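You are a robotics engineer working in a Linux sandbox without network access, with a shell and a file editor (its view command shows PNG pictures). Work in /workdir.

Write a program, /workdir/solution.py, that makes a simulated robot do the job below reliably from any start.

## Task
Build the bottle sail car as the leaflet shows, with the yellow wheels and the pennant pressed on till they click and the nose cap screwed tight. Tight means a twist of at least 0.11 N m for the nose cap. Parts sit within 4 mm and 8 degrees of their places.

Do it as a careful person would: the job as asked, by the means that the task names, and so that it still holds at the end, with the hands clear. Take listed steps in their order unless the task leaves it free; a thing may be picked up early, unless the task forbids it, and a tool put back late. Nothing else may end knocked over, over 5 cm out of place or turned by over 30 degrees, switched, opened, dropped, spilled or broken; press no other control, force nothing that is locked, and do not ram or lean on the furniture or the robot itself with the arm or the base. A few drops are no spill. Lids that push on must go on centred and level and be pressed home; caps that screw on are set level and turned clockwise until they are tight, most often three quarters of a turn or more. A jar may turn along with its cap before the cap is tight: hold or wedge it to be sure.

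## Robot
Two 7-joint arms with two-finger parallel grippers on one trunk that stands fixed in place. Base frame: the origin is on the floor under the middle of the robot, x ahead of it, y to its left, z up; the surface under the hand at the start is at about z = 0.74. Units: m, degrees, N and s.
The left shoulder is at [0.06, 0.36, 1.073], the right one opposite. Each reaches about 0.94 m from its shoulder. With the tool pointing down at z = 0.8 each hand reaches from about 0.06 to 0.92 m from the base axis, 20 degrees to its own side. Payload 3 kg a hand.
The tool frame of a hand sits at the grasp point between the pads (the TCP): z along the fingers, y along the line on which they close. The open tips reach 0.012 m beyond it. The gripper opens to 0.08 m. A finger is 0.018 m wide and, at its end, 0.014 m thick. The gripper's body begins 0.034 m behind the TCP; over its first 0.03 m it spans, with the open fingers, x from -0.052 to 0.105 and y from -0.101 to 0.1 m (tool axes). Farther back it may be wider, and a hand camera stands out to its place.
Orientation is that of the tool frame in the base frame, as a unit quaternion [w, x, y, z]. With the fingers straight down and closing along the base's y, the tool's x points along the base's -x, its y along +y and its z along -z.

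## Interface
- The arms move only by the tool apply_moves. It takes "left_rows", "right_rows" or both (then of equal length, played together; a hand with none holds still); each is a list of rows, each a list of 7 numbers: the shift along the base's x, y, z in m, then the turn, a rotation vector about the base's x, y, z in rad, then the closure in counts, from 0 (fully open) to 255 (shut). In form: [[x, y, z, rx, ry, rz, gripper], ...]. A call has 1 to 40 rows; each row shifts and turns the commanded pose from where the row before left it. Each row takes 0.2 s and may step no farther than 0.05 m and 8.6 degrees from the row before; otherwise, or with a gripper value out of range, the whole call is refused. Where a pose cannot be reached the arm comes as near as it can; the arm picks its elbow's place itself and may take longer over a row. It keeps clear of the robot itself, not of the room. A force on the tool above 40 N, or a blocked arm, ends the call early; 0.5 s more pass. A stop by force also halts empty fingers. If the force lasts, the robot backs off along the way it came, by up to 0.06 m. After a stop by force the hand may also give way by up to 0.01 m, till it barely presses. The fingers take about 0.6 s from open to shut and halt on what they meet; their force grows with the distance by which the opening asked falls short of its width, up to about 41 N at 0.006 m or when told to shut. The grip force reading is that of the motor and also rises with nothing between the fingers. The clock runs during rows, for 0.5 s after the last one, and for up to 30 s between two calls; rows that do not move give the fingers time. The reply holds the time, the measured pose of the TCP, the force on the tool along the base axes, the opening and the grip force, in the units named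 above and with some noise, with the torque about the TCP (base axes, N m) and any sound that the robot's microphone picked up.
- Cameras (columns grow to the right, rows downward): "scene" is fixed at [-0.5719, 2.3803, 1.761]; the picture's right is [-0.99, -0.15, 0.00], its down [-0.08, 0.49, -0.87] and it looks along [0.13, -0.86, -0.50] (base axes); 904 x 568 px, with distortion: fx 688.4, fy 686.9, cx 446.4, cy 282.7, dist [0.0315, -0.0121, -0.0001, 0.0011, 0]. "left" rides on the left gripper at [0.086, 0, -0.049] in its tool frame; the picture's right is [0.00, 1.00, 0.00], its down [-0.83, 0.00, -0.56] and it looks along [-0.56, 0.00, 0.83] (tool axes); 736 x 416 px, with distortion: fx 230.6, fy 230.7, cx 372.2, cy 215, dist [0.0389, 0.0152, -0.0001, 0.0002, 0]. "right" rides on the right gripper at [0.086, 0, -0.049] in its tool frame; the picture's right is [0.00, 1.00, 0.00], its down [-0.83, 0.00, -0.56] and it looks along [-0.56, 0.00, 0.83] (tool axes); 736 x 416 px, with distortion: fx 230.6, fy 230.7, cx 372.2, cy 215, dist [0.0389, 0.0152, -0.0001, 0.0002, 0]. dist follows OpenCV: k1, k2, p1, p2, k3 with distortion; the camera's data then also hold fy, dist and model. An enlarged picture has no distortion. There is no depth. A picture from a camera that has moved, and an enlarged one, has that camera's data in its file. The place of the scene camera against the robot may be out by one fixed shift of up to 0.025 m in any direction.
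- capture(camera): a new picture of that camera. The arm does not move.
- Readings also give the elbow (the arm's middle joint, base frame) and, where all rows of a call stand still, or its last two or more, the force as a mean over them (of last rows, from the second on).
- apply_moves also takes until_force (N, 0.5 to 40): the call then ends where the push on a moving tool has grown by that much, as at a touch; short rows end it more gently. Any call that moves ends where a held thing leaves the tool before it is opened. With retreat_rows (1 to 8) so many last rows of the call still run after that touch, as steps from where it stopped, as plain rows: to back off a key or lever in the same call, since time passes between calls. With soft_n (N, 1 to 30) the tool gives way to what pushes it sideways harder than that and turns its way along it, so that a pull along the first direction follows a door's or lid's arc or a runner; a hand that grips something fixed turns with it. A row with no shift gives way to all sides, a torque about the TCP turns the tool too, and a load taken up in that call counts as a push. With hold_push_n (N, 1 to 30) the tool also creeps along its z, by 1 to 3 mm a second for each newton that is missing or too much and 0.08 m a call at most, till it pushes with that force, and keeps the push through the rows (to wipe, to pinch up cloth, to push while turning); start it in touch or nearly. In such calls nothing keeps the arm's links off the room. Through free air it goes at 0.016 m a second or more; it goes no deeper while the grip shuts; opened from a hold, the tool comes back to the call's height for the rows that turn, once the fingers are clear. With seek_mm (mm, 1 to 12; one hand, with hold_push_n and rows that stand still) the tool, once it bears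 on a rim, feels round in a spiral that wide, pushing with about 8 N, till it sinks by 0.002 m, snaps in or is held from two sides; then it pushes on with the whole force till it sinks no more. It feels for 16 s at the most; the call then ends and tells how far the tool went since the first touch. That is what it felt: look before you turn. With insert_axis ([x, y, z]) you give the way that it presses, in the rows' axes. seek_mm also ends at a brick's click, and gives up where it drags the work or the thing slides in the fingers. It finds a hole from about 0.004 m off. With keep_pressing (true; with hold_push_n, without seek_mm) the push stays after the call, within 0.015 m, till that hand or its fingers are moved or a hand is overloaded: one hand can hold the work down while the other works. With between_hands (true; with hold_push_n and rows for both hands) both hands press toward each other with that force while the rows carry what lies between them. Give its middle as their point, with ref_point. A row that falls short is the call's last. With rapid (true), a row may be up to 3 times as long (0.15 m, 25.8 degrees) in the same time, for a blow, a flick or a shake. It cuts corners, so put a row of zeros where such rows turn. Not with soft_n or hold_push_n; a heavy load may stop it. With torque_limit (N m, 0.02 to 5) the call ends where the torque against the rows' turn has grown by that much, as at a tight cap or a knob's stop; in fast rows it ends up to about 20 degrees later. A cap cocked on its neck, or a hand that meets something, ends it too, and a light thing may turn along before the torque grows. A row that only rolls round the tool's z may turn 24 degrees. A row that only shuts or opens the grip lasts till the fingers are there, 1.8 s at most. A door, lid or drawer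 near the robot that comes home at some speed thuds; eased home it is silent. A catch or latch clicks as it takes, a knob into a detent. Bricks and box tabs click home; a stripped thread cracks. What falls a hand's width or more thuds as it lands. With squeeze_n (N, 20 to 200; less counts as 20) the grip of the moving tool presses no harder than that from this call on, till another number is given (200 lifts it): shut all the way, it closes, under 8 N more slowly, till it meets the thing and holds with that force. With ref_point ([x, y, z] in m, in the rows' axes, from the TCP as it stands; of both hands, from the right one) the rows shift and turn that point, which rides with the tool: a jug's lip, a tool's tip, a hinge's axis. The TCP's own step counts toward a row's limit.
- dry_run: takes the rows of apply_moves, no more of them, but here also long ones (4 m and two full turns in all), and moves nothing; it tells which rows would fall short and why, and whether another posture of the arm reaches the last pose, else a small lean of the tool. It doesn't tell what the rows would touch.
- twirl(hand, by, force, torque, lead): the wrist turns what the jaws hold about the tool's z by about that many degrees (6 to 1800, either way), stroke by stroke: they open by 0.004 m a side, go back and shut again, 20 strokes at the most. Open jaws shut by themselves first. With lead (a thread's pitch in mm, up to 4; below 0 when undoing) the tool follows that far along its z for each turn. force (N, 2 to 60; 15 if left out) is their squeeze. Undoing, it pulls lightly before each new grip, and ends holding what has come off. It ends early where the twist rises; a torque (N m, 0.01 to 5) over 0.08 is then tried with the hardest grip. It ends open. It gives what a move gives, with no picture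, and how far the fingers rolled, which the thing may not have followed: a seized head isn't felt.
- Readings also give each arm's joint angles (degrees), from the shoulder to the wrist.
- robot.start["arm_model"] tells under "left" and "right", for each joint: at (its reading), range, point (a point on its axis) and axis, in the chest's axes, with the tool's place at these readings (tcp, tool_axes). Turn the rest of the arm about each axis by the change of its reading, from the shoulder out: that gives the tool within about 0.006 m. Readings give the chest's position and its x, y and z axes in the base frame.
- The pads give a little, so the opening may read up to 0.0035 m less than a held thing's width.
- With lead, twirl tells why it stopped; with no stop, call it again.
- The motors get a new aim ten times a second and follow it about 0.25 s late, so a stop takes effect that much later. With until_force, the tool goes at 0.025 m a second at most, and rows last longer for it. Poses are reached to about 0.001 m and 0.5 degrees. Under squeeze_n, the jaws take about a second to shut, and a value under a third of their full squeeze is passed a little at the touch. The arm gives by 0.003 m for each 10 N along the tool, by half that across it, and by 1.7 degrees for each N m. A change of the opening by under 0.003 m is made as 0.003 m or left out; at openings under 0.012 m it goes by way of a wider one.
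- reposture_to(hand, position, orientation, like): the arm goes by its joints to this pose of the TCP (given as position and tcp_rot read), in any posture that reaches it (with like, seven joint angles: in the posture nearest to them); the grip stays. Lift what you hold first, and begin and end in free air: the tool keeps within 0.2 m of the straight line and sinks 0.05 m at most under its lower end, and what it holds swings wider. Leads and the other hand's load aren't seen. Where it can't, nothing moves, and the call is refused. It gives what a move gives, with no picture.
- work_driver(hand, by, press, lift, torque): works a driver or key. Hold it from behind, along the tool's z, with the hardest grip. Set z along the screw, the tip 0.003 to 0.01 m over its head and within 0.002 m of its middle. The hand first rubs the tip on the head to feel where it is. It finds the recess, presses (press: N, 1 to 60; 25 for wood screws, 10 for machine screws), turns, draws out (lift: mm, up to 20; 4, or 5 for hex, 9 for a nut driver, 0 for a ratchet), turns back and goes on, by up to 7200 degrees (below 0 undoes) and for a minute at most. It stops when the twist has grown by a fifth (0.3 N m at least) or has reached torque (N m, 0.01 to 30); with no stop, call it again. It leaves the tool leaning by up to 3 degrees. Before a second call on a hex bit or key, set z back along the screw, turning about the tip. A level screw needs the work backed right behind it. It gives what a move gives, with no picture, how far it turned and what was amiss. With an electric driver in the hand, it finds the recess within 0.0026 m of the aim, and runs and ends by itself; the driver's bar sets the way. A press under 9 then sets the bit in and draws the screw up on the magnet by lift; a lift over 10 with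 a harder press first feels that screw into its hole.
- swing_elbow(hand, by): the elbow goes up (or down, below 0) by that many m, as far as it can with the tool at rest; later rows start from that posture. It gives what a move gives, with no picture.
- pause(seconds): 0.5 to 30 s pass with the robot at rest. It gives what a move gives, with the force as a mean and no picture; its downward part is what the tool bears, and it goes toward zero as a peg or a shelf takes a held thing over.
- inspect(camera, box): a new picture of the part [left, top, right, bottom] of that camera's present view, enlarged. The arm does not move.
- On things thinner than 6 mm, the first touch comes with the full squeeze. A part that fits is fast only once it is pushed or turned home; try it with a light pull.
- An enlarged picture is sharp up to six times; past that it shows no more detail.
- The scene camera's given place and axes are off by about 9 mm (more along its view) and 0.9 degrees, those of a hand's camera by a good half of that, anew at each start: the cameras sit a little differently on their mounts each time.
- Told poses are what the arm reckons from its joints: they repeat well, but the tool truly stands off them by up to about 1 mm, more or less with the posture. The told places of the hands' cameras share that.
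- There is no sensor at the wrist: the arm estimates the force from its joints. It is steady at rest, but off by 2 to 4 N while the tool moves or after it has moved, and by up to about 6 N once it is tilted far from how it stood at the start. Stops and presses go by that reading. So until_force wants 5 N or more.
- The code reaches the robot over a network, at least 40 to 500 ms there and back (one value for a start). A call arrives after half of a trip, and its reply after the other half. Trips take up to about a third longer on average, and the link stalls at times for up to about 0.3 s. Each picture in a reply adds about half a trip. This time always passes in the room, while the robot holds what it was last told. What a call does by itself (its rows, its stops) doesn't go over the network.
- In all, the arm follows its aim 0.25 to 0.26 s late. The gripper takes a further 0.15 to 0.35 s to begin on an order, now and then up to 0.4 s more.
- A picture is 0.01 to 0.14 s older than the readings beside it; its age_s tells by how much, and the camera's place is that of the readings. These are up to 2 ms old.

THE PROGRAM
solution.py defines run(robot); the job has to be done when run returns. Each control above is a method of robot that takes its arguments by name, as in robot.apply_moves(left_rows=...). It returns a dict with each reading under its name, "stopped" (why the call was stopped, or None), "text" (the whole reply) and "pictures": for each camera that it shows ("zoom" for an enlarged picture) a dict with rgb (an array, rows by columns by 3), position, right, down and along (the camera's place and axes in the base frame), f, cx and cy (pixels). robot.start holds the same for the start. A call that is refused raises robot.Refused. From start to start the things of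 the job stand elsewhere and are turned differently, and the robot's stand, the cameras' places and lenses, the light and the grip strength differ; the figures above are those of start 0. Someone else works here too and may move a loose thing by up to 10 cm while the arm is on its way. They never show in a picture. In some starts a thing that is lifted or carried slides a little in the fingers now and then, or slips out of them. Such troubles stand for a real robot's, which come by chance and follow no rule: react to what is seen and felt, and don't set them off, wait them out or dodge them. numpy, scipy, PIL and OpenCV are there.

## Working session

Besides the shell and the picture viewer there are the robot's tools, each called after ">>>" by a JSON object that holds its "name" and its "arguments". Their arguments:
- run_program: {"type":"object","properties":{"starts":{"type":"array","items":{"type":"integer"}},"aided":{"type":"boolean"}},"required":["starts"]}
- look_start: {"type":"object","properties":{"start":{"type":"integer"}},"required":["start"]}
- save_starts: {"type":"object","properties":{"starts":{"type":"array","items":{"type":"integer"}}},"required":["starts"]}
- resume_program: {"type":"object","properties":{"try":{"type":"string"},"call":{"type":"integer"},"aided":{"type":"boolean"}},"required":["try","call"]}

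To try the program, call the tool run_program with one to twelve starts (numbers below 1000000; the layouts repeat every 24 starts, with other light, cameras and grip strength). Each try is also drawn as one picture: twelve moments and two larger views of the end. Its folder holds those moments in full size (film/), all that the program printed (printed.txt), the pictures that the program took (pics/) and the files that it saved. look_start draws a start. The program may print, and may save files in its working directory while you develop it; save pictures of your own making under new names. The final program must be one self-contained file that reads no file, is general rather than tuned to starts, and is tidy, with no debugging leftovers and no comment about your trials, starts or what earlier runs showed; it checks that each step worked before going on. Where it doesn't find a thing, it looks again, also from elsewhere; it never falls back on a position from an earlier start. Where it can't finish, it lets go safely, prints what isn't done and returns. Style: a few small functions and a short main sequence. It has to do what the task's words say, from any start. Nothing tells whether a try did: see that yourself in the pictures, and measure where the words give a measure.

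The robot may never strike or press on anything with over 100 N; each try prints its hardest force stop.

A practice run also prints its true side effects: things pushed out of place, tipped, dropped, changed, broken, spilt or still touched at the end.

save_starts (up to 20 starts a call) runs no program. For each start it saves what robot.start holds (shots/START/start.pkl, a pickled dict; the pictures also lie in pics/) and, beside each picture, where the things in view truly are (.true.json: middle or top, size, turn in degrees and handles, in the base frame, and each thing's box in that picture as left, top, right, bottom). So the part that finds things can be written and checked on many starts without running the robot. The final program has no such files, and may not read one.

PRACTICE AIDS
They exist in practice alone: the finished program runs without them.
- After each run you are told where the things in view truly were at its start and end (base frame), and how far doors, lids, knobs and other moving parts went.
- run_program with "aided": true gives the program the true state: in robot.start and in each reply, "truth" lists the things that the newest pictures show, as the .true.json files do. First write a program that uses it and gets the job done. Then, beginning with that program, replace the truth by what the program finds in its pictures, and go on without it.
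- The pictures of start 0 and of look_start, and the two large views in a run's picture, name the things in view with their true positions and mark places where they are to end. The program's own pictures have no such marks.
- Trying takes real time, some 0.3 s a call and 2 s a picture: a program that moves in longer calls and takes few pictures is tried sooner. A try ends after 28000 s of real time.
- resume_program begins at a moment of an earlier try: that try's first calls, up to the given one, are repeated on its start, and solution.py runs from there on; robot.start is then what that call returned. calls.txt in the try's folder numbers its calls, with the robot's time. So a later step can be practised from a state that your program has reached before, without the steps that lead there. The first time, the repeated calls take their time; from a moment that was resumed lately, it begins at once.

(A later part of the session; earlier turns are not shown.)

```bash
cd /workdir; cat src/c_vision.py src/d_arms.py
```

```text
# ---------------------------------------------------------------- seeing

# colour: hue, the hue's half range, least and greatest saturation
COLOURS = {"teal": (184, 20, 0.3, 2), "wood": (36, 17, 0.2, 0.62), "paper": (0, 999, -1, 0.17), "red": (0, 13, 0.4, 2),
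           "yellow": (48, 9, 0.56, 2), "pink": (338, 14, 0.35, 2), "purple": (272, 22, 0.25, 2),
           "orange": (22, 9, 0.6, 2), "blue": (216, 15, 0.32, 2), "white": (0, 999, -1, 0.17)}
TABLE_TINT = np.array([0.475, 0.5, 0.54])
SWELL = 0.25  # how much thicker or thinner than its model a thing may look


def likeness(rgb, colour):
    """How well pixels match a colour, from 0 to 1. "dark" and "bright" are judged along each row."""
    hue, saturation, value = cv2.split(cv2.cvtColor(rgb, cv2.COLOR_RGB2HSV))
    if colour in ("dark", "bright"):
        low, high = value.min(axis=1, keepdims=True), value.max(axis=1, keepdims=True)
        return (high - value if colour == "dark" else value - low) / (high - low + 0.03)
    if colour not in COLOURS:
        return np.full_like(value, 0.5)
    middle, half, least, greatest = COLOURS[colour]
    margins = [(half - np.abs((hue - middle + 180) % 360 - 180)) / 6, (saturation - least) / 0.1,
               (greatest - saturation) / 0.1, (value - 0.62) / 0.1 if colour == "paper" else (value - 0.07) / 0.04]
    return np.prod(np.clip(np.add(margins, 0.5), 0, 1), axis=0)


class View:
    """A picture without distortion, its camera, and the solids that may block the view."""

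    def __init__(self, picture, mount=np.eye(4), gains=np.ones(3), blockers=()):
        self.rgb = (picture["rgb"] * gains / 255).astype(np.float32)
        self.told = shift(*1000 * np.array(picture["position"]))
        self.told[:3, :3] = Rotation.from_matrix(
            np.c_[picture["right"], picture["down"], picture["along"]]).as_matrix()
        self.camera = self.mounted = self.told @ mount
        self.f, self.centre = picture["f"], np.array([picture["cx"], picture["cy"]])
        self.blockers = list(blockers)
        self.masks = {}

    def pixels(self, points):
        local = moved(inv(self.camera), points)
        return self.f * local[..., :2] / local[..., 2:].clip(min=5) + self.centre

    def scale(self, points):
        """Pixels to the mm at these points."""
        return self.f / moved(inv(self.camera), points)[..., 2].clip(min=5)

    def ray(self, pixel):
        return self.camera[:3, :3] @ np.r_[(np.array(pixel) - self.centre) / self.f, 1]

    def at_height(self, pixel, z):
        eye, ray = place_of(self.camera), self.ray(pixel)
        return eye + ray * (z - eye[2]) / min(ray[2], -1e-3)

    def within(self, pixels, border=0):
        return ((pixels > border) & (pixels < np.array(self.rgb.shape[1::-1]) - 1 - border)).all(axis=-1)

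    def mask(self, colour):
        if colour not in self.masks:
            self.masks[colour] = likeness(self.rgb, colour)
        return self.masks[colour]

    def sample(self, image, points):
        return cv2.remap(image, self.pixels(points).astype(np.float32), None, cv2.INTER_LINEAR)

    def paint(self, bodies, shrink, colour=None):
        """A shrunk picture that is 1 where the bodies would show, or where they would show a colour."""
        canvas = np.zeros(np.array(self.rgb.shape[:2]) // shrink, np.float32)
        shapes = [(moved(pose, solid.corners), solid.colour) for solid, pose in bodies if solid.colour != "crease"]
        for corners, own in sorted(shapes, key=lambda s: -np.linalg.norm(s[0].mean(axis=0) - place_of(self.camera))):
            hull = cv2.convexHull((16 * ((self.pixels(corners) + 0.5) / shrink - 0.5)).astype(np.int32))
            cv2.fillConvexPoly(canvas, hull, float(colour in (None, own)), shift=4)
        return canvas

    def hidden(self, points, bodies):
        """Which of the points lie behind one of the bodies, given as (solid, pose)."""
        hidden = np.zeros(len(points), bool)
        pixels = self.pixels(points)
        for solid, pose in bodies:
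            spread = self.pixels(moved(pose, solid.corners))
            near = ((pixels > spread.min(axis=0)) & (pixels < spread.max(axis=0))).all(axis=1) & ~hidden
            if near.any():
                back = inv(pose)
                hidden[near] = solid.hides(moved(back, place_of(self.camera)), moved(back, points[near]))
        return hidden


def outline(view, solid, pose):
    """Points on a solid's outline in a view (in its own frame), and the outward normals there."""
    pixels = view.pixels(moved(pose, solid.corners))
    ring = cv2.convexHull(pixels.astype(np.float32), returnPoints=False)[:, 0]
    ring = np.r_[ring, ring[0]]
    sides = np.diff(pixels[ring], axis=0)
    lengths = np.linalg.norm(sides, axis=1) + 1e-9
    ends = np.cumsum(lengths)
    along = np.linspace(0, ends[-1], int(np.clip(ends[-1] / 5, 12, 200)), endpoint=False) + 0.01
    side = np.searchsorted(ends, along).clip(max=len(ends) - 1)
    rest = ((ends[side] - along) / lengths[side])[:, None]
    points = solid.corners[ring[side]] * rest + solid.corners[ring[side + 1]] * (1 - rest)
    return points, sides[side][:, ::-1] * (1, -1) / lengths[side, None]


def find_edges(view, pixels, normals, colour, reach):
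    """The likeliest edge of that colour along each normal, within reach pixels: offset and strength."""
    stride = max(1.0, reach / 24)
    offsets = np.arange(-int(reach / stride) - 4, int(reach / stride) + 5) * stride
    grid = pixels[:, None] + offsets[:, None] * normals[:, None]
    tangents = normals[:, None, ::-1] * (1, -1)
    rows = sum(cv2.remap(view.rgb, (grid + k * tangents).astype(np.float32), None, cv2.INTER_LINEAR,
                         borderMode=cv2.BORDER_REPLICATE) for k in (-1.5, 0, 1.5)) / 3
    like, tone = likeness(rows, colour), np.sqrt(rows)
    slope = np.linalg.norm(tone[:, 5:-3] - tone[:, 3:-5], axis=2)
    inside = np.maximum(like[:, :-8], like[:, 2:-6])
    outside = np.minimum(like[:, 8:], like[:, 6:-2])
    strength = slope / (slope + 0.06) * (0.12 + inside) * (1.2 - outside) / 1.34
    if colour == "orange":  # the stars on the label have edges too
        strength *= 1 - 0.8 * np.maximum.accumulate(like[:, :7:-1], axis=1)[:, ::-1]
    peaks = (slope[:, 1:-1] >= slope[:, :-2]) & (slope[:, 1:-1] >= slope[:, 2:])
    offsets = offsets[5:-5]
    best = (strength[:, 1:-1] * peaks * np.exp(-0.7 * (offsets / reach) ** 2)).argmax(axis=1)
    index = np.arange(len(best))
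    before, peak, after = (slope[index, best + k] for k in range(3))
    fraction = np.clip(0.5 * (after - before) / (2 * peak - before - after + 1e-6), -0.5, 0.5)
    return offsets[best] + fraction * stride, strength[index, best + 1] * peaks[index, best]


class Match:
    """The visible outline of a thing in a view, paired with the edges found within reach (mm) of it."""

    def __init__(self, view, thing, reach, bodies):
        solids, pose = [solid for solid in thing.kind.shape if solid.colour], thing.pose
        points, normals = zip(*(outline(view, solid, pose) for solid in solids))
        colours = np.repeat([solid.colour for solid in solids], [len(p) for p in points])
        points, normals = np.vstack(points), np.vstack(normals)
        world = moved(pose, points)
        seen = view.within(view.pixels(world), 6)
        if seen.any():
            seen[seen] = ~view.hidden(world[seen], view.blockers + bodies)
        self.view, self.thing = view, thing
        self.points, self.normals, self.colours = points[seen], normals[seen], colours[seen]
        self.scale = float(np.median(view.scale(world)))
        pixels = view.pixels(world[seen])
        self.offsets, self.strengths = np.zeros((2, len(pixels)))
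        for colour in set(self.colours):
            some = self.colours == colour
            self.offsets[some], self.strengths[some] = find_edges(
                view, pixels[some], self.normals[some], colour, max(3.0, reach * self.scale))
        self.found = pixels + self.offsets[:, None] * self.normals
        self.slack = max(0.5, 0.2 * self.scale, 0.3 * reach * self.scale)
        self.weights = 120 * self.strengths / max(len(pixels), 60)

    def misses(self, swell):
        """How far the outline, swollen by so many mm, now lies from the edges, in units of the slack."""
        away = self.view.pixels(moved(self.thing.pose, self.points)) - self.found
        return ((away * self.normals).sum(axis=1) + swell * self.scale) / self.slack

    def support(self):
        """How much of the outline lies right on an edge, strong edges counting most."""
        near = np.exp(-(self.offsets / self.slack) ** 2 / 4)
        return (self.strengths ** 0.5 * near).sum() / max(len(near), 60)

    def hits(self, colour=None):
        """For each point of the outline, or of its part in one colour: does it lie on an edge?"""
        on_edge = (np.abs(self.offsets) < max(1.2, 0.6 * self.scale)) & (self.strengths > 0.2)
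        some = self.colours == colour
        return on_edge[some] if some.sum() >= 12 else on_edge


def shows(view, thing, scene, share=0.55):
    """Tells whether enough of a thing's outline, and of its part in the main colour, lies on edges in a view."""
    match = Match(view, thing, 1, [body for each in {thing, *scene} for body in each.bodies()])
    hits = match.hits(thing.kind.colour)
    return len(hits) >= 10 and hits.mean() > share and match.hits().mean() > share - 0.2


def share_of(hits):
    """The share of hits, made smaller where there are few points."""
    return hits.sum() / (len(hits) + 5)


def robust_step(misses, slopes, weights, guess):
    """The change of a guess that cuts the misses most; far ones count for little and the guess is kept small."""
    step = np.zeros_like(guess)
    for softness in np.geomspace(9, 1, 15):
        trust = slopes.T * weights / (1 + (misses + slopes @ step) ** 2 / softness)
        step = -np.linalg.solve(trust @ slopes + np.eye(len(guess)), trust @ misses + guess)
    return step


def fit(doubts, views, scene, reaches, loose, play, wider=None):
    """Moves things to where they fit the views best. Tells the support, and for each thing its hits.

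    doubts gives for each thing a frame, and by how much it may be off along and about that frame's axes.
    Edges are sought within each of the reaches in turn, and then, if the first thing fits poorly, with a wider
    doubt for it; a later search has to do clearly better to count.
    The cameras of the loose views may all be off by one same motion, of about the size of play.
    """
    starts = [(thing, thing.offset, thing.offset @ inv(thing.pose) @ about) for thing, (about, _) in doubts.items()]

    def misses(guess, sizes, matches=()):
        motions, swells = guess.reshape(-1, 7)[:, :6] * sizes, dict(zip(doubts, SWELL * guess[6::7]))
        for (thing, offset, about), motion in zip(starts, motions):
            thing.offset = about @ screw(motion) @ inv(about) @ offset
        for view in loose:
            view.camera = view.mounted @ screw(motions[-1])
        return np.concatenate([[]] + [match.misses(swells[match.thing]) for match in matches])

    def search(reach, sizes):
        guess = np.zeros(7 * len(sizes))
        for share in (1, 1, 0.6, 0.35, 0.2, 0.1, 0):
            misses(guess, sizes)
            bodies = [body for thing in {*scene, *doubts} for body in thing.bodies()]
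            matches = [Match(view, thing, max(1.0, reach * share), bodies) for view in views for thing in doubts]
            if share:
                now, weights = misses(guess, sizes, matches), np.concatenate([match.weights for match in matches])
                slopes = [misses(guess + nudge, sizes, matches) - now for nudge in 0.01 * np.eye(len(guess))]
                guess = guess + robust_step(now, np.array(slopes).T / 0.01, weights, guess)
        hits = [max((np.concatenate([match.hits(colour) for match in matches if match.thing is thing])
                     for colour in (thing.kind.colour, None)), key=share_of) for thing in doubts]
        return sum(match.support() for match in matches), hits, guess, sizes

    best, sizes = None, [size for _, size in doubts.values()] + [play] * bool(loose)
    for first, bar in ((sizes[0], 1.08), (wider, 1.12)):
        if best is None or wider is not None and share_of(best[1][0]) < 0.82:
            for reach in reaches:
                found = search(reach, np.array([first] + sizes[1:]))
                best = found if best is None or found[0] > bar * best[0] else best
    misses(*best[2:])
    return best[:2]


# ---------------------------------------------------------------- arms

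class Kinematics:
    """An arm's joints, for many postures at once."""
    EASY = np.array([15.0, 15, 5, 110, 0, 55, -45])

    def __init__(self, model, chest):
        self.zero = np.array(model["at"])
        self.low, self.high = np.array(model["range"]).T
        self.low[3] = 30
        self.points = moved(chest, 1000 * np.array(model["point"]))
        self.axes = np.array([unit(chest[:3, :3] @ axis) for axis in model["axis"]])
        self.twists = np.zeros((7, 4, 4))
        self.twists[:, :3, :3] = np.cross(np.eye(3), self.axes[:, None])
        self.twists[:, :3, 3] = np.cross(self.points, self.axes)
        tool = shift(*1000 * np.array(model["tcp"]))
        tool[:3, :3] = Rotation.from_matrix(np.array(model["tool_axes"]).T).as_matrix()
        self.tool = chest @ tool

    def forward(self, postures):
        """The tool poses, and every joint's point and axis."""
        angles = np.radians(postures - self.zero)[..., None, None]
        chain = np.eye(4) + np.sin(angles) * self.twists + (1 - np.cos(angles)) * (self.twists @ self.twists)
        for joint in range(1, 7):
            chain[:, joint] = chain[:, joint - 1] @ chain[:, joint]
        joints = chain[..., :3, :3] @ np.stack([self.points, self.axes], axis=-1)
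        return chain[:, 6] @ self.tool, joints[..., 0] + place_of(chain), joints[..., 1]

    def solve(self, goals, near=None):
        """Postures for tool poses, and the strain of each: infinite where it can't be reached.

        With near, the postures are those that the arm comes to from there.
        """
        goals = np.reshape(goals, (-1, 4, 4))
        postures = np.tile(self.EASY if near is None else near, (len(goals), 1))
        if near is None:
            own = self.forward(postures[:1])[0][0, :3, :3].T @ goals[:, :3, :3]
            sense = np.sign(self.axes[6] @ self.tool[:3, 2])
            postures[:, 6] += sense * np.degrees(np.arctan2(own[:, 1, 0] - own[:, 0, 1], own[:, 0, 0] + own[:, 1, 1]))
        for iteration in range(18):
            tools, points, axes = self.forward(postures)
            twist = Rotation.from_matrix(goals[:, :3, :3] @ tools[:, :3, :3].transpose(0, 2, 1)).as_rotvec()
            error = np.hstack([(place_of(goals) - place_of(tools)) / 300, twist])[..., None]
            rates = np.concatenate([np.cross(axes, place_of(tools)[:, None] - points) / 300, axes], axis=2)
            back = rates @ np.linalg.inv(rates.transpose(0, 2, 1) @ rates + 0.004 * np.eye(6))
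            ease = np.radians((self.EASY - postures) * (0, 0, 0.3, 0, 0.15, 0, 0) * (iteration < 12))[..., None]
            change = np.degrees(ease + back @ (error - rates.transpose(0, 2, 1) @ ease))[..., 0]
            postures += change / np.maximum(1, np.abs(change).max(axis=1, keepdims=True) / 25)
            postures[:, :6] = postures[:, :6].clip(self.low[:6], self.high[:6])
        if near is None:
            postures[:, 6] = (postures[:, 6] - self.EASY[6] + 180) % 360 + self.EASY[6] - 180
        room = np.minimum(postures - self.low, self.high - postures)
        strain = (np.clip(1 - room / 40, 0, 1) ** 2).sum(axis=1) + 0.3 * (postures[:, 4] / 90) ** 2
        strain += np.clip(1 - np.abs(postures[:, 5]) / 20, 0, 1)  # a straight wrist turns unpredictably
        reached = (np.linalg.norm(error[..., 0], axis=1) < 0.005) & (room.min(axis=1) > 7)
        return postures, np.where(reached, strain, np.inf)


LENS = shift(86, 0, -49) @ turn(y=-34.2) @ turn(z=90)
UNTRUED, TRUED = np.array([[6, 6, 12, 0.7, 0.7, 0.7], [2, 2, 2, 0.25, 0.25, 0.25]])  # how far a camera may be off
HAND_BODY = [box((-22, 22), (-104, 104), (-107, -33)), box((-56, -20), (-21, 21), (-82, -40)),
             box((20, 110), (-16, 16), (-84, -43)), rod(52, -260, -107, sides=8)]


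@functools.lru_cache(None)
def fingers(width):
    """The fingers' solids at an opening, in the tool frame."""
    tip, shank = ((0, 12), (13, 12), (0, -8), (15, -8)), ((1, -8), (15, -8), (10, -34), (27, -34))
    return [Solid([(x, side * (width / 2 + y), z) for x in (-9, 9) for y, z in profile])
            for profile in (tip, shank) for side in (-1, 1)]


class Hand:
    """One arm with its gripper and its camera."""

    def __init__(self, cell, side):
        self.cell, self.side = cell, side
        chest = shift(*1000 * np.array(cell.reply["chest position"]))
        self.arm = Kinematics(cell.robot.start["arm_model"][side], chest)
        self.closure, self.gains, self.way_back, self.shunned = 0, np.ones(3), None, []
        self.mount, self.play = np.eye(4), UNTRUED
        self.read()

    def read(self):
        reply, side = self.cell.reply, self.side
        self.pose = shift(*1000 * np.array(reply[side + "_position"]))
        self.pose[:3, :3] = Rotation.from_quat(np.roll(reply[side + "_tcp_rot"], -1)).as_matrix()
        self.posture = np.array(reply[side + "_joint angles"])
        self.width = 1000 * reply[side + "_width"]
        self.force, self.torque = np.array(reply[side + "_ft_force"]), np.array(reply[side + "_torque"])

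    @property
    def other(self):
        return next(hand for hand in self.cell.hands if hand is not self)

    @property
    def load(self):
        return [thing for thing in self.cell.things if thing.rides(self)]

    @property
    def held(self):
        return next((thing for thing in self.cell.things if thing.carrier is self), None)

    @property
    def eye(self):
        return place_of(self.pose @ LENS)

    def sees(self, point):
        x, y, z = moved(inv(self.pose @ LENS), point)
        return abs(x) < 1.45 * z and abs(y) < 0.82 * z

    def rows(self, poses):
        poses = [self.pose] + list(poses)
        return [[*map(float, step_between(a, b) * np.repeat([1e-3, np.pi / 180], 3)), self.closure]
                for a, b in zip(poses, poses[1:])]

    def can_follow(self, poses):
        """Asks the robot whether the arm would get through some poses."""
        rows = self.rows(poses[::-int(np.ceil(len(poses) / 40))][::-1])
        return "fall short" not in self.cell.ask("dry_run", **{self.side + "_rows": rows})["text"]

    def follow(self, poses, **options):
        """Moves through poses, one to a row. Returns why it was stopped, if it was."""
        rows = self.rows(poses)
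        for first in range(0, len(rows), 40):
            self.cell.call("apply_moves", **{self.side + "_rows": rows[first:first + 40]}, **options)
            if self.cell.reply["stopped"]:
                return self.cell.reply["stopped"]
        return None

    def go(self, goal, length=20.0, angle=5.0, **options):
        return self.follow(line(self.pose, goal, length, angle), **options)

    def set_jaws(self, width, **options):
        self.closure = int(np.clip(round(255 * (1 - width / 80)), 0, 255))
        self.follow([self.pose], **options)

    def view(self, points=None, margin=12):
        """A picture of all that the camera sees, or an enlarged one of some points with a margin round them."""
        size = np.array([736, 416])
        window = np.r_[0, 0, size]
        if points is not None:
            local = moved(inv(self.pose @ LENS @ self.mount), np.atleast_2d(points))
            local = np.vstack([local + margin * step for step in (X, -X, Y, -Y)])
            flat = local[:, :2] / local[:, 2:].clip(min=10)
            pixels = (230 * flat * (1 + 0.04 * (flat ** 2).sum(axis=1, keepdims=True)) + size / 2).clip(0, size)
            half = size / 2 * max(1 / 6, *np.ptp(pixels, axis=0) / size)
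            middle = ((pixels.min(axis=0) + pixels.max(axis=0)) / 2).clip(half, size - half)
            window = np.r_[middle - half, middle + half]
        picture = self.cell.ask("inspect", camera=self.side, box=[int(round(n)) for n in window])["pictures"]["zoom"]
        blockers = [(solid, hand.pose) for hand in self.cell.hands for solid in fingers(round(hand.width))]
        return View(picture, self.mount, self.gains, blockers + [(solid, self.other.pose) for solid in HAND_BODY])


class Cell:
    """The robot and the things that it knows of."""

    def __init__(self, robot):
        self.robot, self.reply = robot, robot.start
        self.things, self.lost = [], [Thing(kind, np.eye(4)) for kind in KIT]
        self.built = {"chassis": self.lost[KIT.index(CHASSIS)]}
        self.table, self.table_half, self.clicks, self.shunned, self.ready = np.eye(4), 2000.0, 0, [], False
        self.hands = self.left, self.right = Hand(self, "left"), Hand(self, "right")

    def ask(self, control, **arguments):
        try:
            return getattr(self.robot, control)(**arguments)
        except self.robot.Refused as refusal:
            raise Trouble(f"the robot refused {control}: {refusal}") from refusal

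    def call(self, control, **arguments):
        """Makes a move and takes in the readings, the sounds and any slip."""
        self.reply = self.ask(control, **arguments)
        self.clicks += any(sound in (self.reply.get("heard") or "") for sound in ("snap", "click"))
        for hand in self.hands:
            hand.read()
        stop = self.reply["stopped"] or ""
        for hand in self.hands:
            if "left the tool" in stop and f"{hand.side} hand" in stop:
                if hand.held:
                    self.lose(hand.held)
                raise Trouble(f"something slipped out of the {hand.side} hand")

    @property
    def car(self):
        return self.built["chassis"]

    @property
    def free_hands(self):
        return [hand for hand in self.hands if not hand.held]

    def seat_pose(self, seat):
        return self.built[seat.base].pose @ seat.pose

    def group(self, thing):
        """A thing and all that rides on it."""
        return [thing] + [other for other in self.built.values() if other.rides(thing)]

    def lose(self, thing):
        thing.ride(None)
        self.things = [other for other in self.things if other not in self.group(thing)]
        self.lost.append(thing)

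    def note(self, thing):
        self.lost.remove(thing)
        self.things += self.group(thing)

    def all(self, kind):
        return [thing for thing in self.things if thing.kind is kind]

    def floor(self, points, margin=2):
        """The height of the table or the parts board under points; the boards count a margin wider."""
        heights = np.full(np.shape(points)[:-1], TABLE)
        for board in self.all(BOARD):
            heights[(np.abs(moved(inv(board.pose), points)[..., :2]) - margin < (125, 120)).all(axis=-1)] = TABLE + 9
        return heights

    def inset(self, points):
        """How far points lie within the table's near edge, and within its ends."""
        local = moved(inv(self.table), points)
        return local[..., 0], self.table_half - np.abs(local[..., 1])
```

```bash
cd /workdir; cat src/e_planning.py
```

```text
# ---------------------------------------------------------------- planning

MIDDLE = np.array([600.0, 0.0])  # where both hands reach best
MEETING = (620, 0, 900)  # where one hand takes a thing from the other
OPENING, NARROW = 18, 9  # how much wider than a thing the jaws are when they come to it
LOOKOUTS = [(440, 380, 1080, -20), (440, 380, 1080, 0), (480, 170, 1090, 0), (620, 440, 1090, -50), (760, 400, 1120, -90)]
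ELBOW_ROOM = np.repeat([100, 76, 54, 30], [3, 2, 3, 3])  # round each of these balls the robot lets no other arm in
STROKE = 40  # how far the cap can be turned at a time above the deck


def arm_balls(arm, posture, tool):
    """The middles of balls along an arm: five for forearm and wrist, and then the hand's."""
    _, (points,), (axes,) = arm.forward(posture[None])
    elbow, wrist = points[3], points[5]
    return np.vstack([wrist + np.outer((0.25, 0.5, 0.75), elbow - wrist), wrist + np.outer((50, -50), axes[5]),
                      moved(tool, [(0, 0, -130), (0, 0, -180), (0, 0, -230), (0, -70, -70), (0, 0, -70), (0, 70, -70)])])


class Room:
    """Tells how far a hand, at some opening and with some load, would be from everything else.

    beside is the stance of the other arm, or None if that arm will be out of the way.
    """

    def __init__(self, hand, width, beside, load=(), ignore=(), extra=()):
        ignore = [*hand.load, *ignore, *(() if beside else hand.other.load)]
        things = [thing for thing in hand.cell.things if thing not in ignore] + list(extra)
        self.hand, self.balls = hand, np.full((len(ELBOW_ROOM), 3), 1e4)
        points = np.vstack([np.zeros(3)] + [thing.skin for thing in things])
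        if beside:
            self.balls = arm_balls(hand.other.arm, beside.posture, beside.pose)
            points = np.vstack([points, moved(beside.pose, hand_skin(round(beside.width)))])
        solids = fingers(round(width)) + HAND_BODY
        solids += [box(*np.c_[thing.kind.corners.min(axis=0), thing.kind.corners.max(axis=0)],
                       pose=inv(hand.pose) @ thing.pose) for thing in load]
        self.corners = np.vstack([solid.corners for solid in solids])
        self.planes = np.vstack([solid.planes for solid in solids])
        self.firsts = np.cumsum([0] + [len(solid.planes) for solid in solids[:-1]])
        self.low, self.high = self.corners.min(axis=0)[:, None] - 30, self.corners.max(axis=0)[:, None] + 30
        self.tree, self.points = cKDTree(points, balanced_tree=False), np.r_[points.T, np.ones((1, len(points)))]

    def at(self, tool, posture):
        corners, balls = moved(tool, self.corners), arm_balls(self.hand.arm, posture, tool)
        cell, arm = self.hand.cell, balls[:5]
        gap = min((corners[:, 2] - cell.floor(corners)).min(), arm[:, 2].min() - TABLE - 62,
                  cell.inset(corners)[1].min() - 10, cell.inset(arm)[1].min() - 72,
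                  self.tree.query(arm, distance_upper_bound=120)[0].min() - 62,
                  (np.linalg.norm(balls[:, None] - self.balls, axis=2) - ELBOW_ROOM[:, None] - ELBOW_ROOM).min())
        if gap > 0:
            points = inv(tool)[:3] @ self.points
            points = points[:, ((points > self.low) & (points < self.high)).all(axis=0)]
            heights = np.split(self.planes[:, :3] @ points + self.planes[:, 3:], self.firsts[1:])
            gap = min(gap, *(solid.max(axis=0).min(initial=30) for solid in heights))
        return gap


@functools.lru_cache(None)
def hand_skin(width):
    return np.vstack([solid.skin(7) for solid in fingers(width) + HAND_BODY])


def joint_path(hand, start, posture, goal, goal_posture):
    """Tool poses, a row apart, that take the joints evenly from one posture to another."""
    tools = hand.arm.forward(np.linspace(posture, goal_posture, 80))[0]
    slips = np.linspace(step_between(tools[0], start), step_between(tools[-1], goal), 80)
    path = [start]
    for tool in map(stepped, tools, slips):
        if max(gap_between(path[-1], tool) / (32, 6.3)) > 1:
            path += line(path[-1], tool, 48, 8.4)
    return path[1:] + line(path[-1], goal)


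def route(hand, goal):
    """A clear way to a pose: back along the fingers and up as far as need be, across by the joints, and down."""
    room, ends = Room(hand, hand.width, hand.other, hand.load), np.array([hand.pose, goal])
    gaps = np.minimum([room.at(hand.pose, hand.posture), room.at(goal, hand.arm.solve(goal)[0][0])], 10) - 1
    for berth, height, back in itertools.product((22, 6), (0, 30, 80, 150, 230, 320), (0, 50)):
        backs = ends @ shift(z=-back)
        tops = [shift(z=max(0, backs[:, 2, 3].min() + height - pose[2, 3])) @ pose for pose in backs]
        postures, strains = hand.arm.solve(tops)
        postures[0] = hand.arm.solve(tops[0], hand.posture)[0][0]
        if np.isinf(strains[1]) or gaps[1] < -3:
            continue
        path = line(ends[0], backs[0], 30) + line(backs[0], tops[0], 30) + tops[:1]
        path += joint_path(hand, tops[0], postures[0], tops[1], postures[1])
        path += tops[1:] + line(tops[1], backs[1], 30) + line(backs[1], goal, 30)
        checks = np.array([pose for a, b in zip(path, path[1:]) for pose in line(a, b, 20)])
        aways = np.linalg.norm(checks[:, None, :2, 3] - ends[:, :2, 3], axis=2)
        margins = (gaps + 0.15 * (aways - 20).clip(0)).min(axis=1).clip(max=berth)
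        clear = all(room.at(*check) >= margin for *check, margin in zip(checks, hand.arm.solve(checks)[0], margins))
        if clear and hand.can_follow(path):
            return path
    return None


def travel(hand, goal, path=None):
    path = path or route(hand, goal)
    stop = hand.follow(path + [goal] * 2) if path else "there is no clear way"
    if stop or max(gap_between(hand.pose, goal) / (4, 2)) > 1:
        hand.shunned.append(goal)
        raise Trouble(f"the {hand.side} hand did not arrive: {stop}")


def park(hand, lookout=LOOKOUTS[0]):
    """Takes a hand out of the way, to where its camera overlooks the table."""
    x, y, z, towards = lookout
    outward = 1 if hand.side == "left" else -1
    goal = pointing((x, y * outward, z), towards * outward, 10, camera_over=False)
    if max(gap_between(hand.pose, goal)) > 4:
        travel(hand, goal)


def vantages(hand, point, distance, avoid=(), elevations=(30, 45, 65), targets=()):
    """Poses from which the camera sees a point, the best first: unblocked and unlike the eyes to avoid."""
    tools = []
    for azimuth, elevation, off_axis in itertools.product(range(0, 360, 20), elevations, (10, 30, 50)):
        frame = shift(*point) @ turn(z=azimuth) @ turn(y=elevation - 90 + off_axis) @ DOWN
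        tools.append(frame @ turn(y=-off_axis) @ shift(z=-distance) @ turn(y=off_axis) @ shift(*-place_of(LENS)))
    postures, costs = hand.arm.solve(tools)
    eyes = place_of(np.array(tools) @ LENS)
    costs += np.abs(postures - hand.posture).max(axis=1) / 400
    for eye in avoid:
        costs += 2 * ((eyes - point) @ unit(eye - point) / distance) ** 2
    bodies = [body for thing in hand.cell.things if thing not in targets for body in thing.bodies()]
    bodies += [(solid, hand.other.pose) for solid in fingers(round(hand.other.width)) + HAND_BODY]
    marks = point + 8 * np.vstack([np.eye(3), -np.eye(3)[:2]])
    room = Room(hand, hand.width, hand.other, hand.load)
    usable = [i for i in np.argsort(costs)[:60] if costs[i] < np.inf and room.at(tools[i], postures[i]) > 20]
    for i in usable:
        costs[i] += 3 * np.any([solid.hides(moved(inv(pose), eyes[i]), moved(inv(pose), marks))
                                for solid, pose in bodies], axis=0).mean()
    return [tools[i] for i in sorted(usable, key=costs.__getitem__)]


def take_vantage(hand, point, distance, **wishes):
    """Brings the camera to a place from where it sees a point. Tells whether there was one."""
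    for tool in vantages(hand, point, distance, **wishes)[:4]:
        if path := route(hand, tool):
            travel(hand, tool, path)
            return True
    return False


Grip = collections.namedtuple("Grip", "tool width cost")
Stance = collections.namedtuple("Stance", "pose posture width")
Plan = collections.namedtuple("Plan", "cost hand width opening start end goal", defaults=(None,) * 6)


@functools.lru_cache(None)
def grips(kind):
    """The ways to hold a part with nothing but the pads touching it: the tool's pose in the part's frame."""
    offsets = np.array([(0, 0), (0, 4), (0, 8), (3, 2), (-3, 2), (6, 7), (-6, 7), (0, 11.5 if kind is FIN else 10)])
    shifts, ways = np.c_[offsets[:, 0], 0 * offsets[:, 0], -offsets[:, 1]], []
    costs = 0.04 * np.abs(offsets).sum(axis=1) + (offsets[:, 1] > 8)
    for (middle, closing, width, cost), tilt, flip in itertools.product(
            kind.pinches, range(0, 360, 10), (0,) if kind.spins else (0, 180)):
        tool = shift(*middle) @ swung(np.eye(4), Y, closing) @ turn(y=tilt) @ turn(z=flip)
        clear, skin = np.ones(len(shifts), bool), moved(inv(tool), kind.skin)
        for solid in fingers(width + 4) + HAND_BODY:
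            near = skin[solid.distance(skin) < 14]
            clear[clear] = (solid.distance(near - shifts[clear, None]) > 1.4).all(axis=1)
        ways += [Grip(tool @ shift(*shifts[i]), width, cost + costs[i]) for i in np.flatnonzero(clear)]
    return ways


def grips_on(thing):
    """The ways to hold a thing. If it is in a hand, the last one is the way it is held."""
    if not isinstance(thing.carrier, Hand):
        return grips(thing.kind)
    tool = inv(thing.offset)
    spin = turn(z=90 - heading(tool[:, 1])) if thing.kind.spins else np.eye(4)
    return grips(thing.kind) + [Grip(spin @ tool, round(thing.carrier.width + 1), 0)]


def alike_poses(kind, pose):
    """The poses in which a part would look and sit the same."""
    if not kind.spins:
        return np.array([pose])
    level = heading(pose[2, :2]) if abs(pose[2, 2]) < 0.99 else 0
    return np.array([pose @ turn(z=level + spin) for spin in range(0, 360, 15)])


def apart(poses, pose):
    """The distances and the angles between many poses and one."""
    cosines = ((poses[..., :3, :3] * pose[:3, :3]).sum(axis=(-2, -1)) - 1) / 2
    return np.linalg.norm(place_of(poses) - place_of(pose), axis=-1), np.degrees(np.arccos(cosines.clip(-1, 1)))


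def shyness(poses, shunned):
    """An extra cost for poses that are near ones where something went wrong."""
    return sum(1.5 * (distances < 60) * (angles < 14) for distances, angles in (apart(poses, pose) for pose in shunned))


class Reach:
    """What it costs to have a hand on a thing at some pose, for each of the thing's grips.

    There the jaws are wider than the thing by opening, and the tool is near the pose like, if that is given.
    The empty hand comes and goes along its fingers, the thing along way. The car may by then be in car_pose,
    and the other arm in the stance beside.
    """

    def __init__(self, hand, thing, pose, opening=OPENING, like=None, way=45 * Z, car_pose=None, beside=None, cost=0.0):
        self.hand, self.pose, self.opening, self.way, self.grips = hand, pose, opening, way, grips_on(thing)
        self.tools = alike_poses(thing.kind, pose)[None] @ np.array([grip.tool for grip in self.grips])[:, None]
        tilts = np.degrees(np.arccos(-self.tools[..., 2, 2].clip(-1, 1)))
        corners = np.vstack([solid.corners for solid in fingers(min(grip.width for grip in self.grips)) + HAND_BODY])
        usable = (tilts < 95) & ((self.tools[..., 2, :3] @ corners.T).min(axis=2) + self.tools[..., 2, 3] > TABLE)
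        costs = cost + 0.3 * (tilts / 45) ** 2 + 2 * self.tools[..., 2, 1] ** 2 + shyness(self.tools, hand.shunned)
        if like is not None:
            distances, angles = apart(self.tools, like)
            usable, costs = usable & (distances < 14) & (angles < 17), costs + (angles / 12) ** 2
        elif beside is None and hand.other.held not in (None, thing):
            beside = hand.other
        self.costs, self.unsolved = np.where(usable, costs, np.inf), usable
        self.postures = np.zeros((*tilts.shape, 7))
        car = [] if car_pose is None else list(hand.cell.built.values())
        extra = [Thing(each.kind, car_pose @ inv(car[0].pose) @ each.pose) for each in car]
        self.rooms = functools.lru_cache(None)(lambda width: [
            Room(hand, min(80, width + opening), beside, ignore=[thing] + car, extra=extra + left)
            for left in ([Thing(thing.kind, pose)], [])])
        self.best = functools.lru_cache(None)(self.best)

    def least(self, wanted=False):
        """A lower bound on the cost of each grip. For the wanted grips it includes the arm's strain."""
        fresh = self.unsolved & np.reshape(wanted, (-1, 1))
        if fresh.any():
            self.postures[fresh], strains = self.hand.arm.solve(self.tools[fresh])
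            self.costs[fresh] += strains
            self.unsolved &= ~fresh
        return self.costs.min(axis=1)

    def best(self, index):
        """The cost of a grip with the room round it taken into account, and the tool's pose for it."""
        best, (full, empty) = (np.inf, None), self.rooms(self.grips[index].width)
        for spin in np.argsort(self.costs[index]):
            cost, tool, posture = self.costs[index, spin], self.tools[index, spin], self.postures[index, spin]
            if cost >= best[0]:
                break
            gap = full.at(tool, posture)
            cost += 0.25 * max(0, 4 - gap)
            if gap > 0.8 and cost < best[0] and all(
                    room.at(shift(*share * way) @ tool, posture) > 0.8 for share in (0.25, 0.55, 1)
                    for room, way in ((full, -45 * tool[:3, 2]), (empty, self.way))):
                best = cost, tool
        return best


class Holding:
    """The reach of a hand that has the thing already."""

    def __init__(self, hand):
        self.hand, self.opening, self.grips = hand, 0, grips_on(hand.held)

    def least(self, wanted=False):
        return np.r_[np.full(len(self.grips) - 1, np.inf), 0]

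    def best(self, index):
        return 0, self.hand.pose


def plan_grip(starts, ends):
    """The cheapest grip that serves both at one of the starts and at one of the ends."""
    best = Plan(np.inf)
    for start, end in itertools.product(starts, ends):
        if start.hand is not end.hand:
            continue
        own = np.array([grip.cost for grip in start.grips])
        hopeful = own + start.least() + end.least() < best.cost
        hopeful &= own + start.least(hopeful) + end.least() < best.cost
        bounds = own + start.least() + end.least(hopeful)
        for index in np.argsort(bounds):
            if bounds[index] >= best.cost:
                break
            if start.best(index)[0] < np.inf:
                (first, pick), (second, place) = start.best(index), end.best(index)
                if own[index] + first + second < best.cost:
                    best = Plan(own[index] + first + second, start.hand, start.grips[index].width, start.opening,
                                pick, place, end.pose)
    return best


def feasible(reaches):
    return any(plan_grip([reach], [reach]).hand for reach in reaches)


def group_points(cell, thing):
    """Points on a thing and on all that rides on it, in its own frame."""
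    return moved(inv(thing.pose), np.vstack([np.r_[each.corners, each.skin] for each in cell.group(thing)]))


def settled(cell, thing, pose):
    """The pose that a thing takes, with all that rides on it, when it is set on the table like this."""
    points = group_points(cell, thing)
    if len(points) > len(thing.kind.corners) + len(thing.kind.skin):
        planes = ConvexHull(points).equations
        depths = -(planes[:, :3] @ thing.kind.middle + planes[:, 3]) / (planes[:, :3] @ -pose[2, :3]).clip(min=1e-6)
        pose = swung(pose, planes[depths.argmin(), :3], -Z)
    return shift(z=cell.floor(moved(pose, thing.kind.middle)) - moved(pose, points)[:, 2].min()) @ pose


def footing(cell, feet, others):
    """How much room there is round footprints (the last axis but one) before other points or the table's rim."""
    feet = np.concatenate([feet[..., :2], 0 * feet[..., :1]], axis=-1)
    gaps = cKDTree(others * (1, 1, 0)).query(feet, distance_upper_bound=150)[0]
    return np.min([gaps, *cell.inset(feet)], axis=0).min(axis=-1)


def free_spots(cell, thing, up, yaw, near=MIDDLE, keep_out=np.zeros((0, 3))):
    """Some places, well apart, where a thing can rest turned so with room round it: a cost and the pose."""
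    pose = turn(z=yaw) @ swung(np.eye(4), up, Z) @ shift(*-thing.kind.middle)
    points = moved(pose, group_points(cell, thing))
    foot, height = np.unique((points[:, :2] / 12).round(), axis=0) * 12, np.ptp(points[:, 2])
    others = np.vstack([other.skin for other in cell.things if other is not thing and not other.rides(thing)]
                       + [keep_out[keep_out[:, 2] < TABLE + height + 40]])
    places = np.array(list(itertools.product(range(440, 840, 15), range(-600, 700, 15))), float)
    places = places[np.linalg.norm(places - near, axis=1) < 450]
    gaps, wanted = footing(cell, places[:, None] + foot, others), 60 + height / 2
    costs = np.linalg.norm(places - near, axis=1) / 250 + 1.8 * (1 - gaps / wanted).clip(0)
    costs[gaps < 14] = np.inf
    for _ in range(5):
        if costs.min() < np.inf:
            place = places[costs.argmin()]
            yield costs.min(), settled(cell, thing, shift(*place) @ pose)
            costs[np.linalg.norm(places - place, axis=1) < 70] = np.inf


def stops_for(cell, thing, ups, **wishes):
    """Free spots for a thing, in each way that it can rest and be turned, the best first."""
    stops = [stop for up in ups for yaw in ((0,) if thing.kind.spins and abs(up[2]) == 1 else range(0, 360, 30))
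             for stop in free_spots(cell, thing, up, yaw, **wishes)]
    return sorted(stops, key=lambda stop: stop[0])


def plan_regrip(cell, thing, starts, ends):
    """Where to set a thing down on the way, so that it can be taken anew with a grip that suits one of the ends."""
    best = Plan(np.inf)
    for cost, pose in stops_for(cell, thing, thing.kind.stops)[:90]:
        if cost + 1.5 >= best.cost:
            break
        there = [Reach(hand, thing, pose) for hand in {reach.hand for reach in starts + ends}]
        plan = plan_grip(starts, there)
        if cost + plan.cost < best.cost:
            cost += plan.cost + plan_grip(there, ends).cost
            best = plan._replace(cost=cost) if cost < best.cost else best
    return best


def plan_meeting(cell, thing, starts, ends):
    """How to hold a thing up, so that the other hand can take it with a grip that suits one of the ends."""
    best = Plan(np.inf)
    givers = [start for start in starts if any(end.hand is start.hand.other for end in ends)]
    for up, yaw in itertools.product([X, -X, Z, -Z] + [Y, -Y] * (not thing.kind.spins), range(0, 360, 45)):
        pose = shift(*MEETING) @ turn(z=yaw) @ swung(np.eye(4), up, Z) @ shift(*-thing.kind.middle)
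        for giver in {start.hand for start in givers}:
            plan = plan_grip(givers, [Reach(giver, thing, pose, 12)])
            if plan.cost + 1 < best.cost:
                stance = Stance(plan.end, giver.arm.solve(plan.end)[0][0], plan.width + 6)
                cost = plan.cost + plan_grip([Reach(giver.other, thing, pose, way=0 * Z, beside=stance)], ends).cost
                best = plan._replace(cost=cost) if cost < best.cost else best
    return best


def plan_rest(cell, thing, starts, near=MIDDLE):
    """Any place near another where a thing can be set down."""
    for _, pose in stops_for(cell, thing, thing.kind.stops + thing.kind.falls, near=near)[:90]:
        plan = plan_grip(starts, [Reach(hand, thing, pose, 12) for hand in {start.hand for start in starts}])
        if plan.hand:
            return plan
    return Plan(np.inf)


def plan_nudge(cell, thing):
    """A level stroke of the shut fingers that pushes a thing to where it has more room."""
    points, middle = thing.skin, moved(thing.pose, thing.kind.spot)
    others = np.vstack([other.skin for other in cell.things if other is not thing and not other.rides(thing)])
    strokes = []
    for towards in range(0, 360, 30):
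        way, across = turn(z=towards)[:3, :2].T
        gaps = footing(cell, points + np.multiply.outer((15, 30, 50), way)[:, None], others)
        cost = np.linalg.norm((middle + 50 * way)[:2] - MIDDLE) / 100 - gaps.clip(max=40).sum() / 30
        path = points[np.abs((points - middle) @ across) < 10]
        behind = middle + (((path - middle) @ way).min() - 18) * way
        for hand, spin, tilt, z in itertools.product(
                cell.hands, range(0, 360, 90), (0, 25), np.arange(TABLE + 14, path[:, 2].max() + 10.5, 3)):
            start = pointing((*behind[:2], z), towards + spin, tilt)
            strokes.append((cost + (z - TABLE) / 20 + tilt / 50, hand, start, shift(*55 * way) @ start))
    rooms = {hand: [Room(hand, 0, None, ignore=left) for left in ([], [thing])] for hand in cell.hands}
    for cost, hand, start, end in sorted(strokes, key=lambda each: each[0] + shyness(each[2], each[1].shunned)):
        full, empty = rooms[hand]
        if all(empty.at(pose, hand.posture) > 1 for pose in [start] + line(start, end, 10)):
            tools = [start, shift(z=20) @ start, shift(z=45) @ start, end]
            postures, strains = hand.arm.solve(tools)
            if strains.max() < np.inf and all(full.at(*each) > 1 for each in zip(tools[:3], postures)):
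                return Plan(cost, hand, start=start, end=end)
    return Plan(np.inf)


def work_tools(cell, seats):
    """The hands' poses at the car while some seats are filled, in the chassis' frame."""
    tools = []
    for seat in seats:
        hand = getattr(cell, seat.side)
        pose = seat.pose if seat.base == "chassis" else SEATS[seat.base].pose @ seat.pose
        motions = [np.eye(4), shift(z=seat.stroke + 20)]
        if seat.kind is CAP:
            motions += [turn(z=STROKE / 2), turn(z=-STROKE / 2)]
        tools += [(hand, pose @ motion @ inv(pose) @ seat.tool) for motion in motions] + [(hand.other, seat.hold)]
    return tools


def stand_of(car):
    """The pose that the car would have, where it is, on all four wheels."""
    return shift(*place_of(car.pose)[:2], TABLE + 21) @ turn(z=heading(car.pose[:3, 0]))


def plan_work_place(cell, seats, yaw):
    """Where the car is to stand while some seats are filled, the room taken up there, and the loose parts in it."""
    tools, car = work_tools(cell, seats), cell.group(cell.car)
    loose = [thing for thing in cell.things if thing.kind in KIT[3:] and thing not in car and not holder_of(cell, thing)]
    body = box((-100, 100), (-44, 44), (-21, 36)).skin(12)
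    area = np.vstack([body + (0, side, 0) for side in (-35, 35)] + [moved(tool, hand_skin(50)) for _, tool in tools])
    present = stand_of(cell.car)
    poses = np.array([shift(x, y, TABLE + 21) @ turn(z=yaw + extra) for x in range(520, 800, 20)
                      for y in range(-160, 200, 20) for extra in range(-30, 31, 15)] + [present])
    gaps = footing(cell, np.array([moved(pose, body[body[:, 2] < -20]) for pose in poses]),
                   np.vstack([thing.skin for thing in cell.things if thing not in loose + car]))
    usable = (gaps > 10) & (cell.floor(place_of(poses)) == TABLE)
    poses, tree = poses[usable], cKDTree(area)
    solved = [hand.arm.solve(poses @ tool) for hand, tool in tools]
    in_way = [[thing for thing in loose if tree.query(moved(inv(pose), thing.corners[::3]), distance_upper_bound=40)[0]
               .min() < 5 + thing.kind.radius / 3] for pose in poses]
    costs = (1 - gaps[usable] / 30).clip(0) + 2 * np.mean([strains for _, strains in solved], axis=0)
    costs += 0.4 * np.array([len(things) for things in in_way]) + 0.8 * (poses != present).any(axis=(1, 2))
    costs += shyness(poses, cell.shunned)
    rooms = {hand: Room(hand, 60, None, ignore=loose + car) for hand in cell.hands}
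    best = np.inf, None
    for i in np.argsort(costs):
        if costs[i] >= best[0]:
            break
        gap = min(rooms[hand].at(poses[i] @ tool, postures[i]) for (hand, tool), (postures, _) in zip(tools, solved))
        if gap > 2:
            best = min(best, (costs[i] + max(0, 1 - gap / 8), i))
    if best[1] is None:
        raise Trouble("there is no place to work on the car")
    return poses[best[1]], moved(poses[best[1]], area), in_way[best[1]]
```

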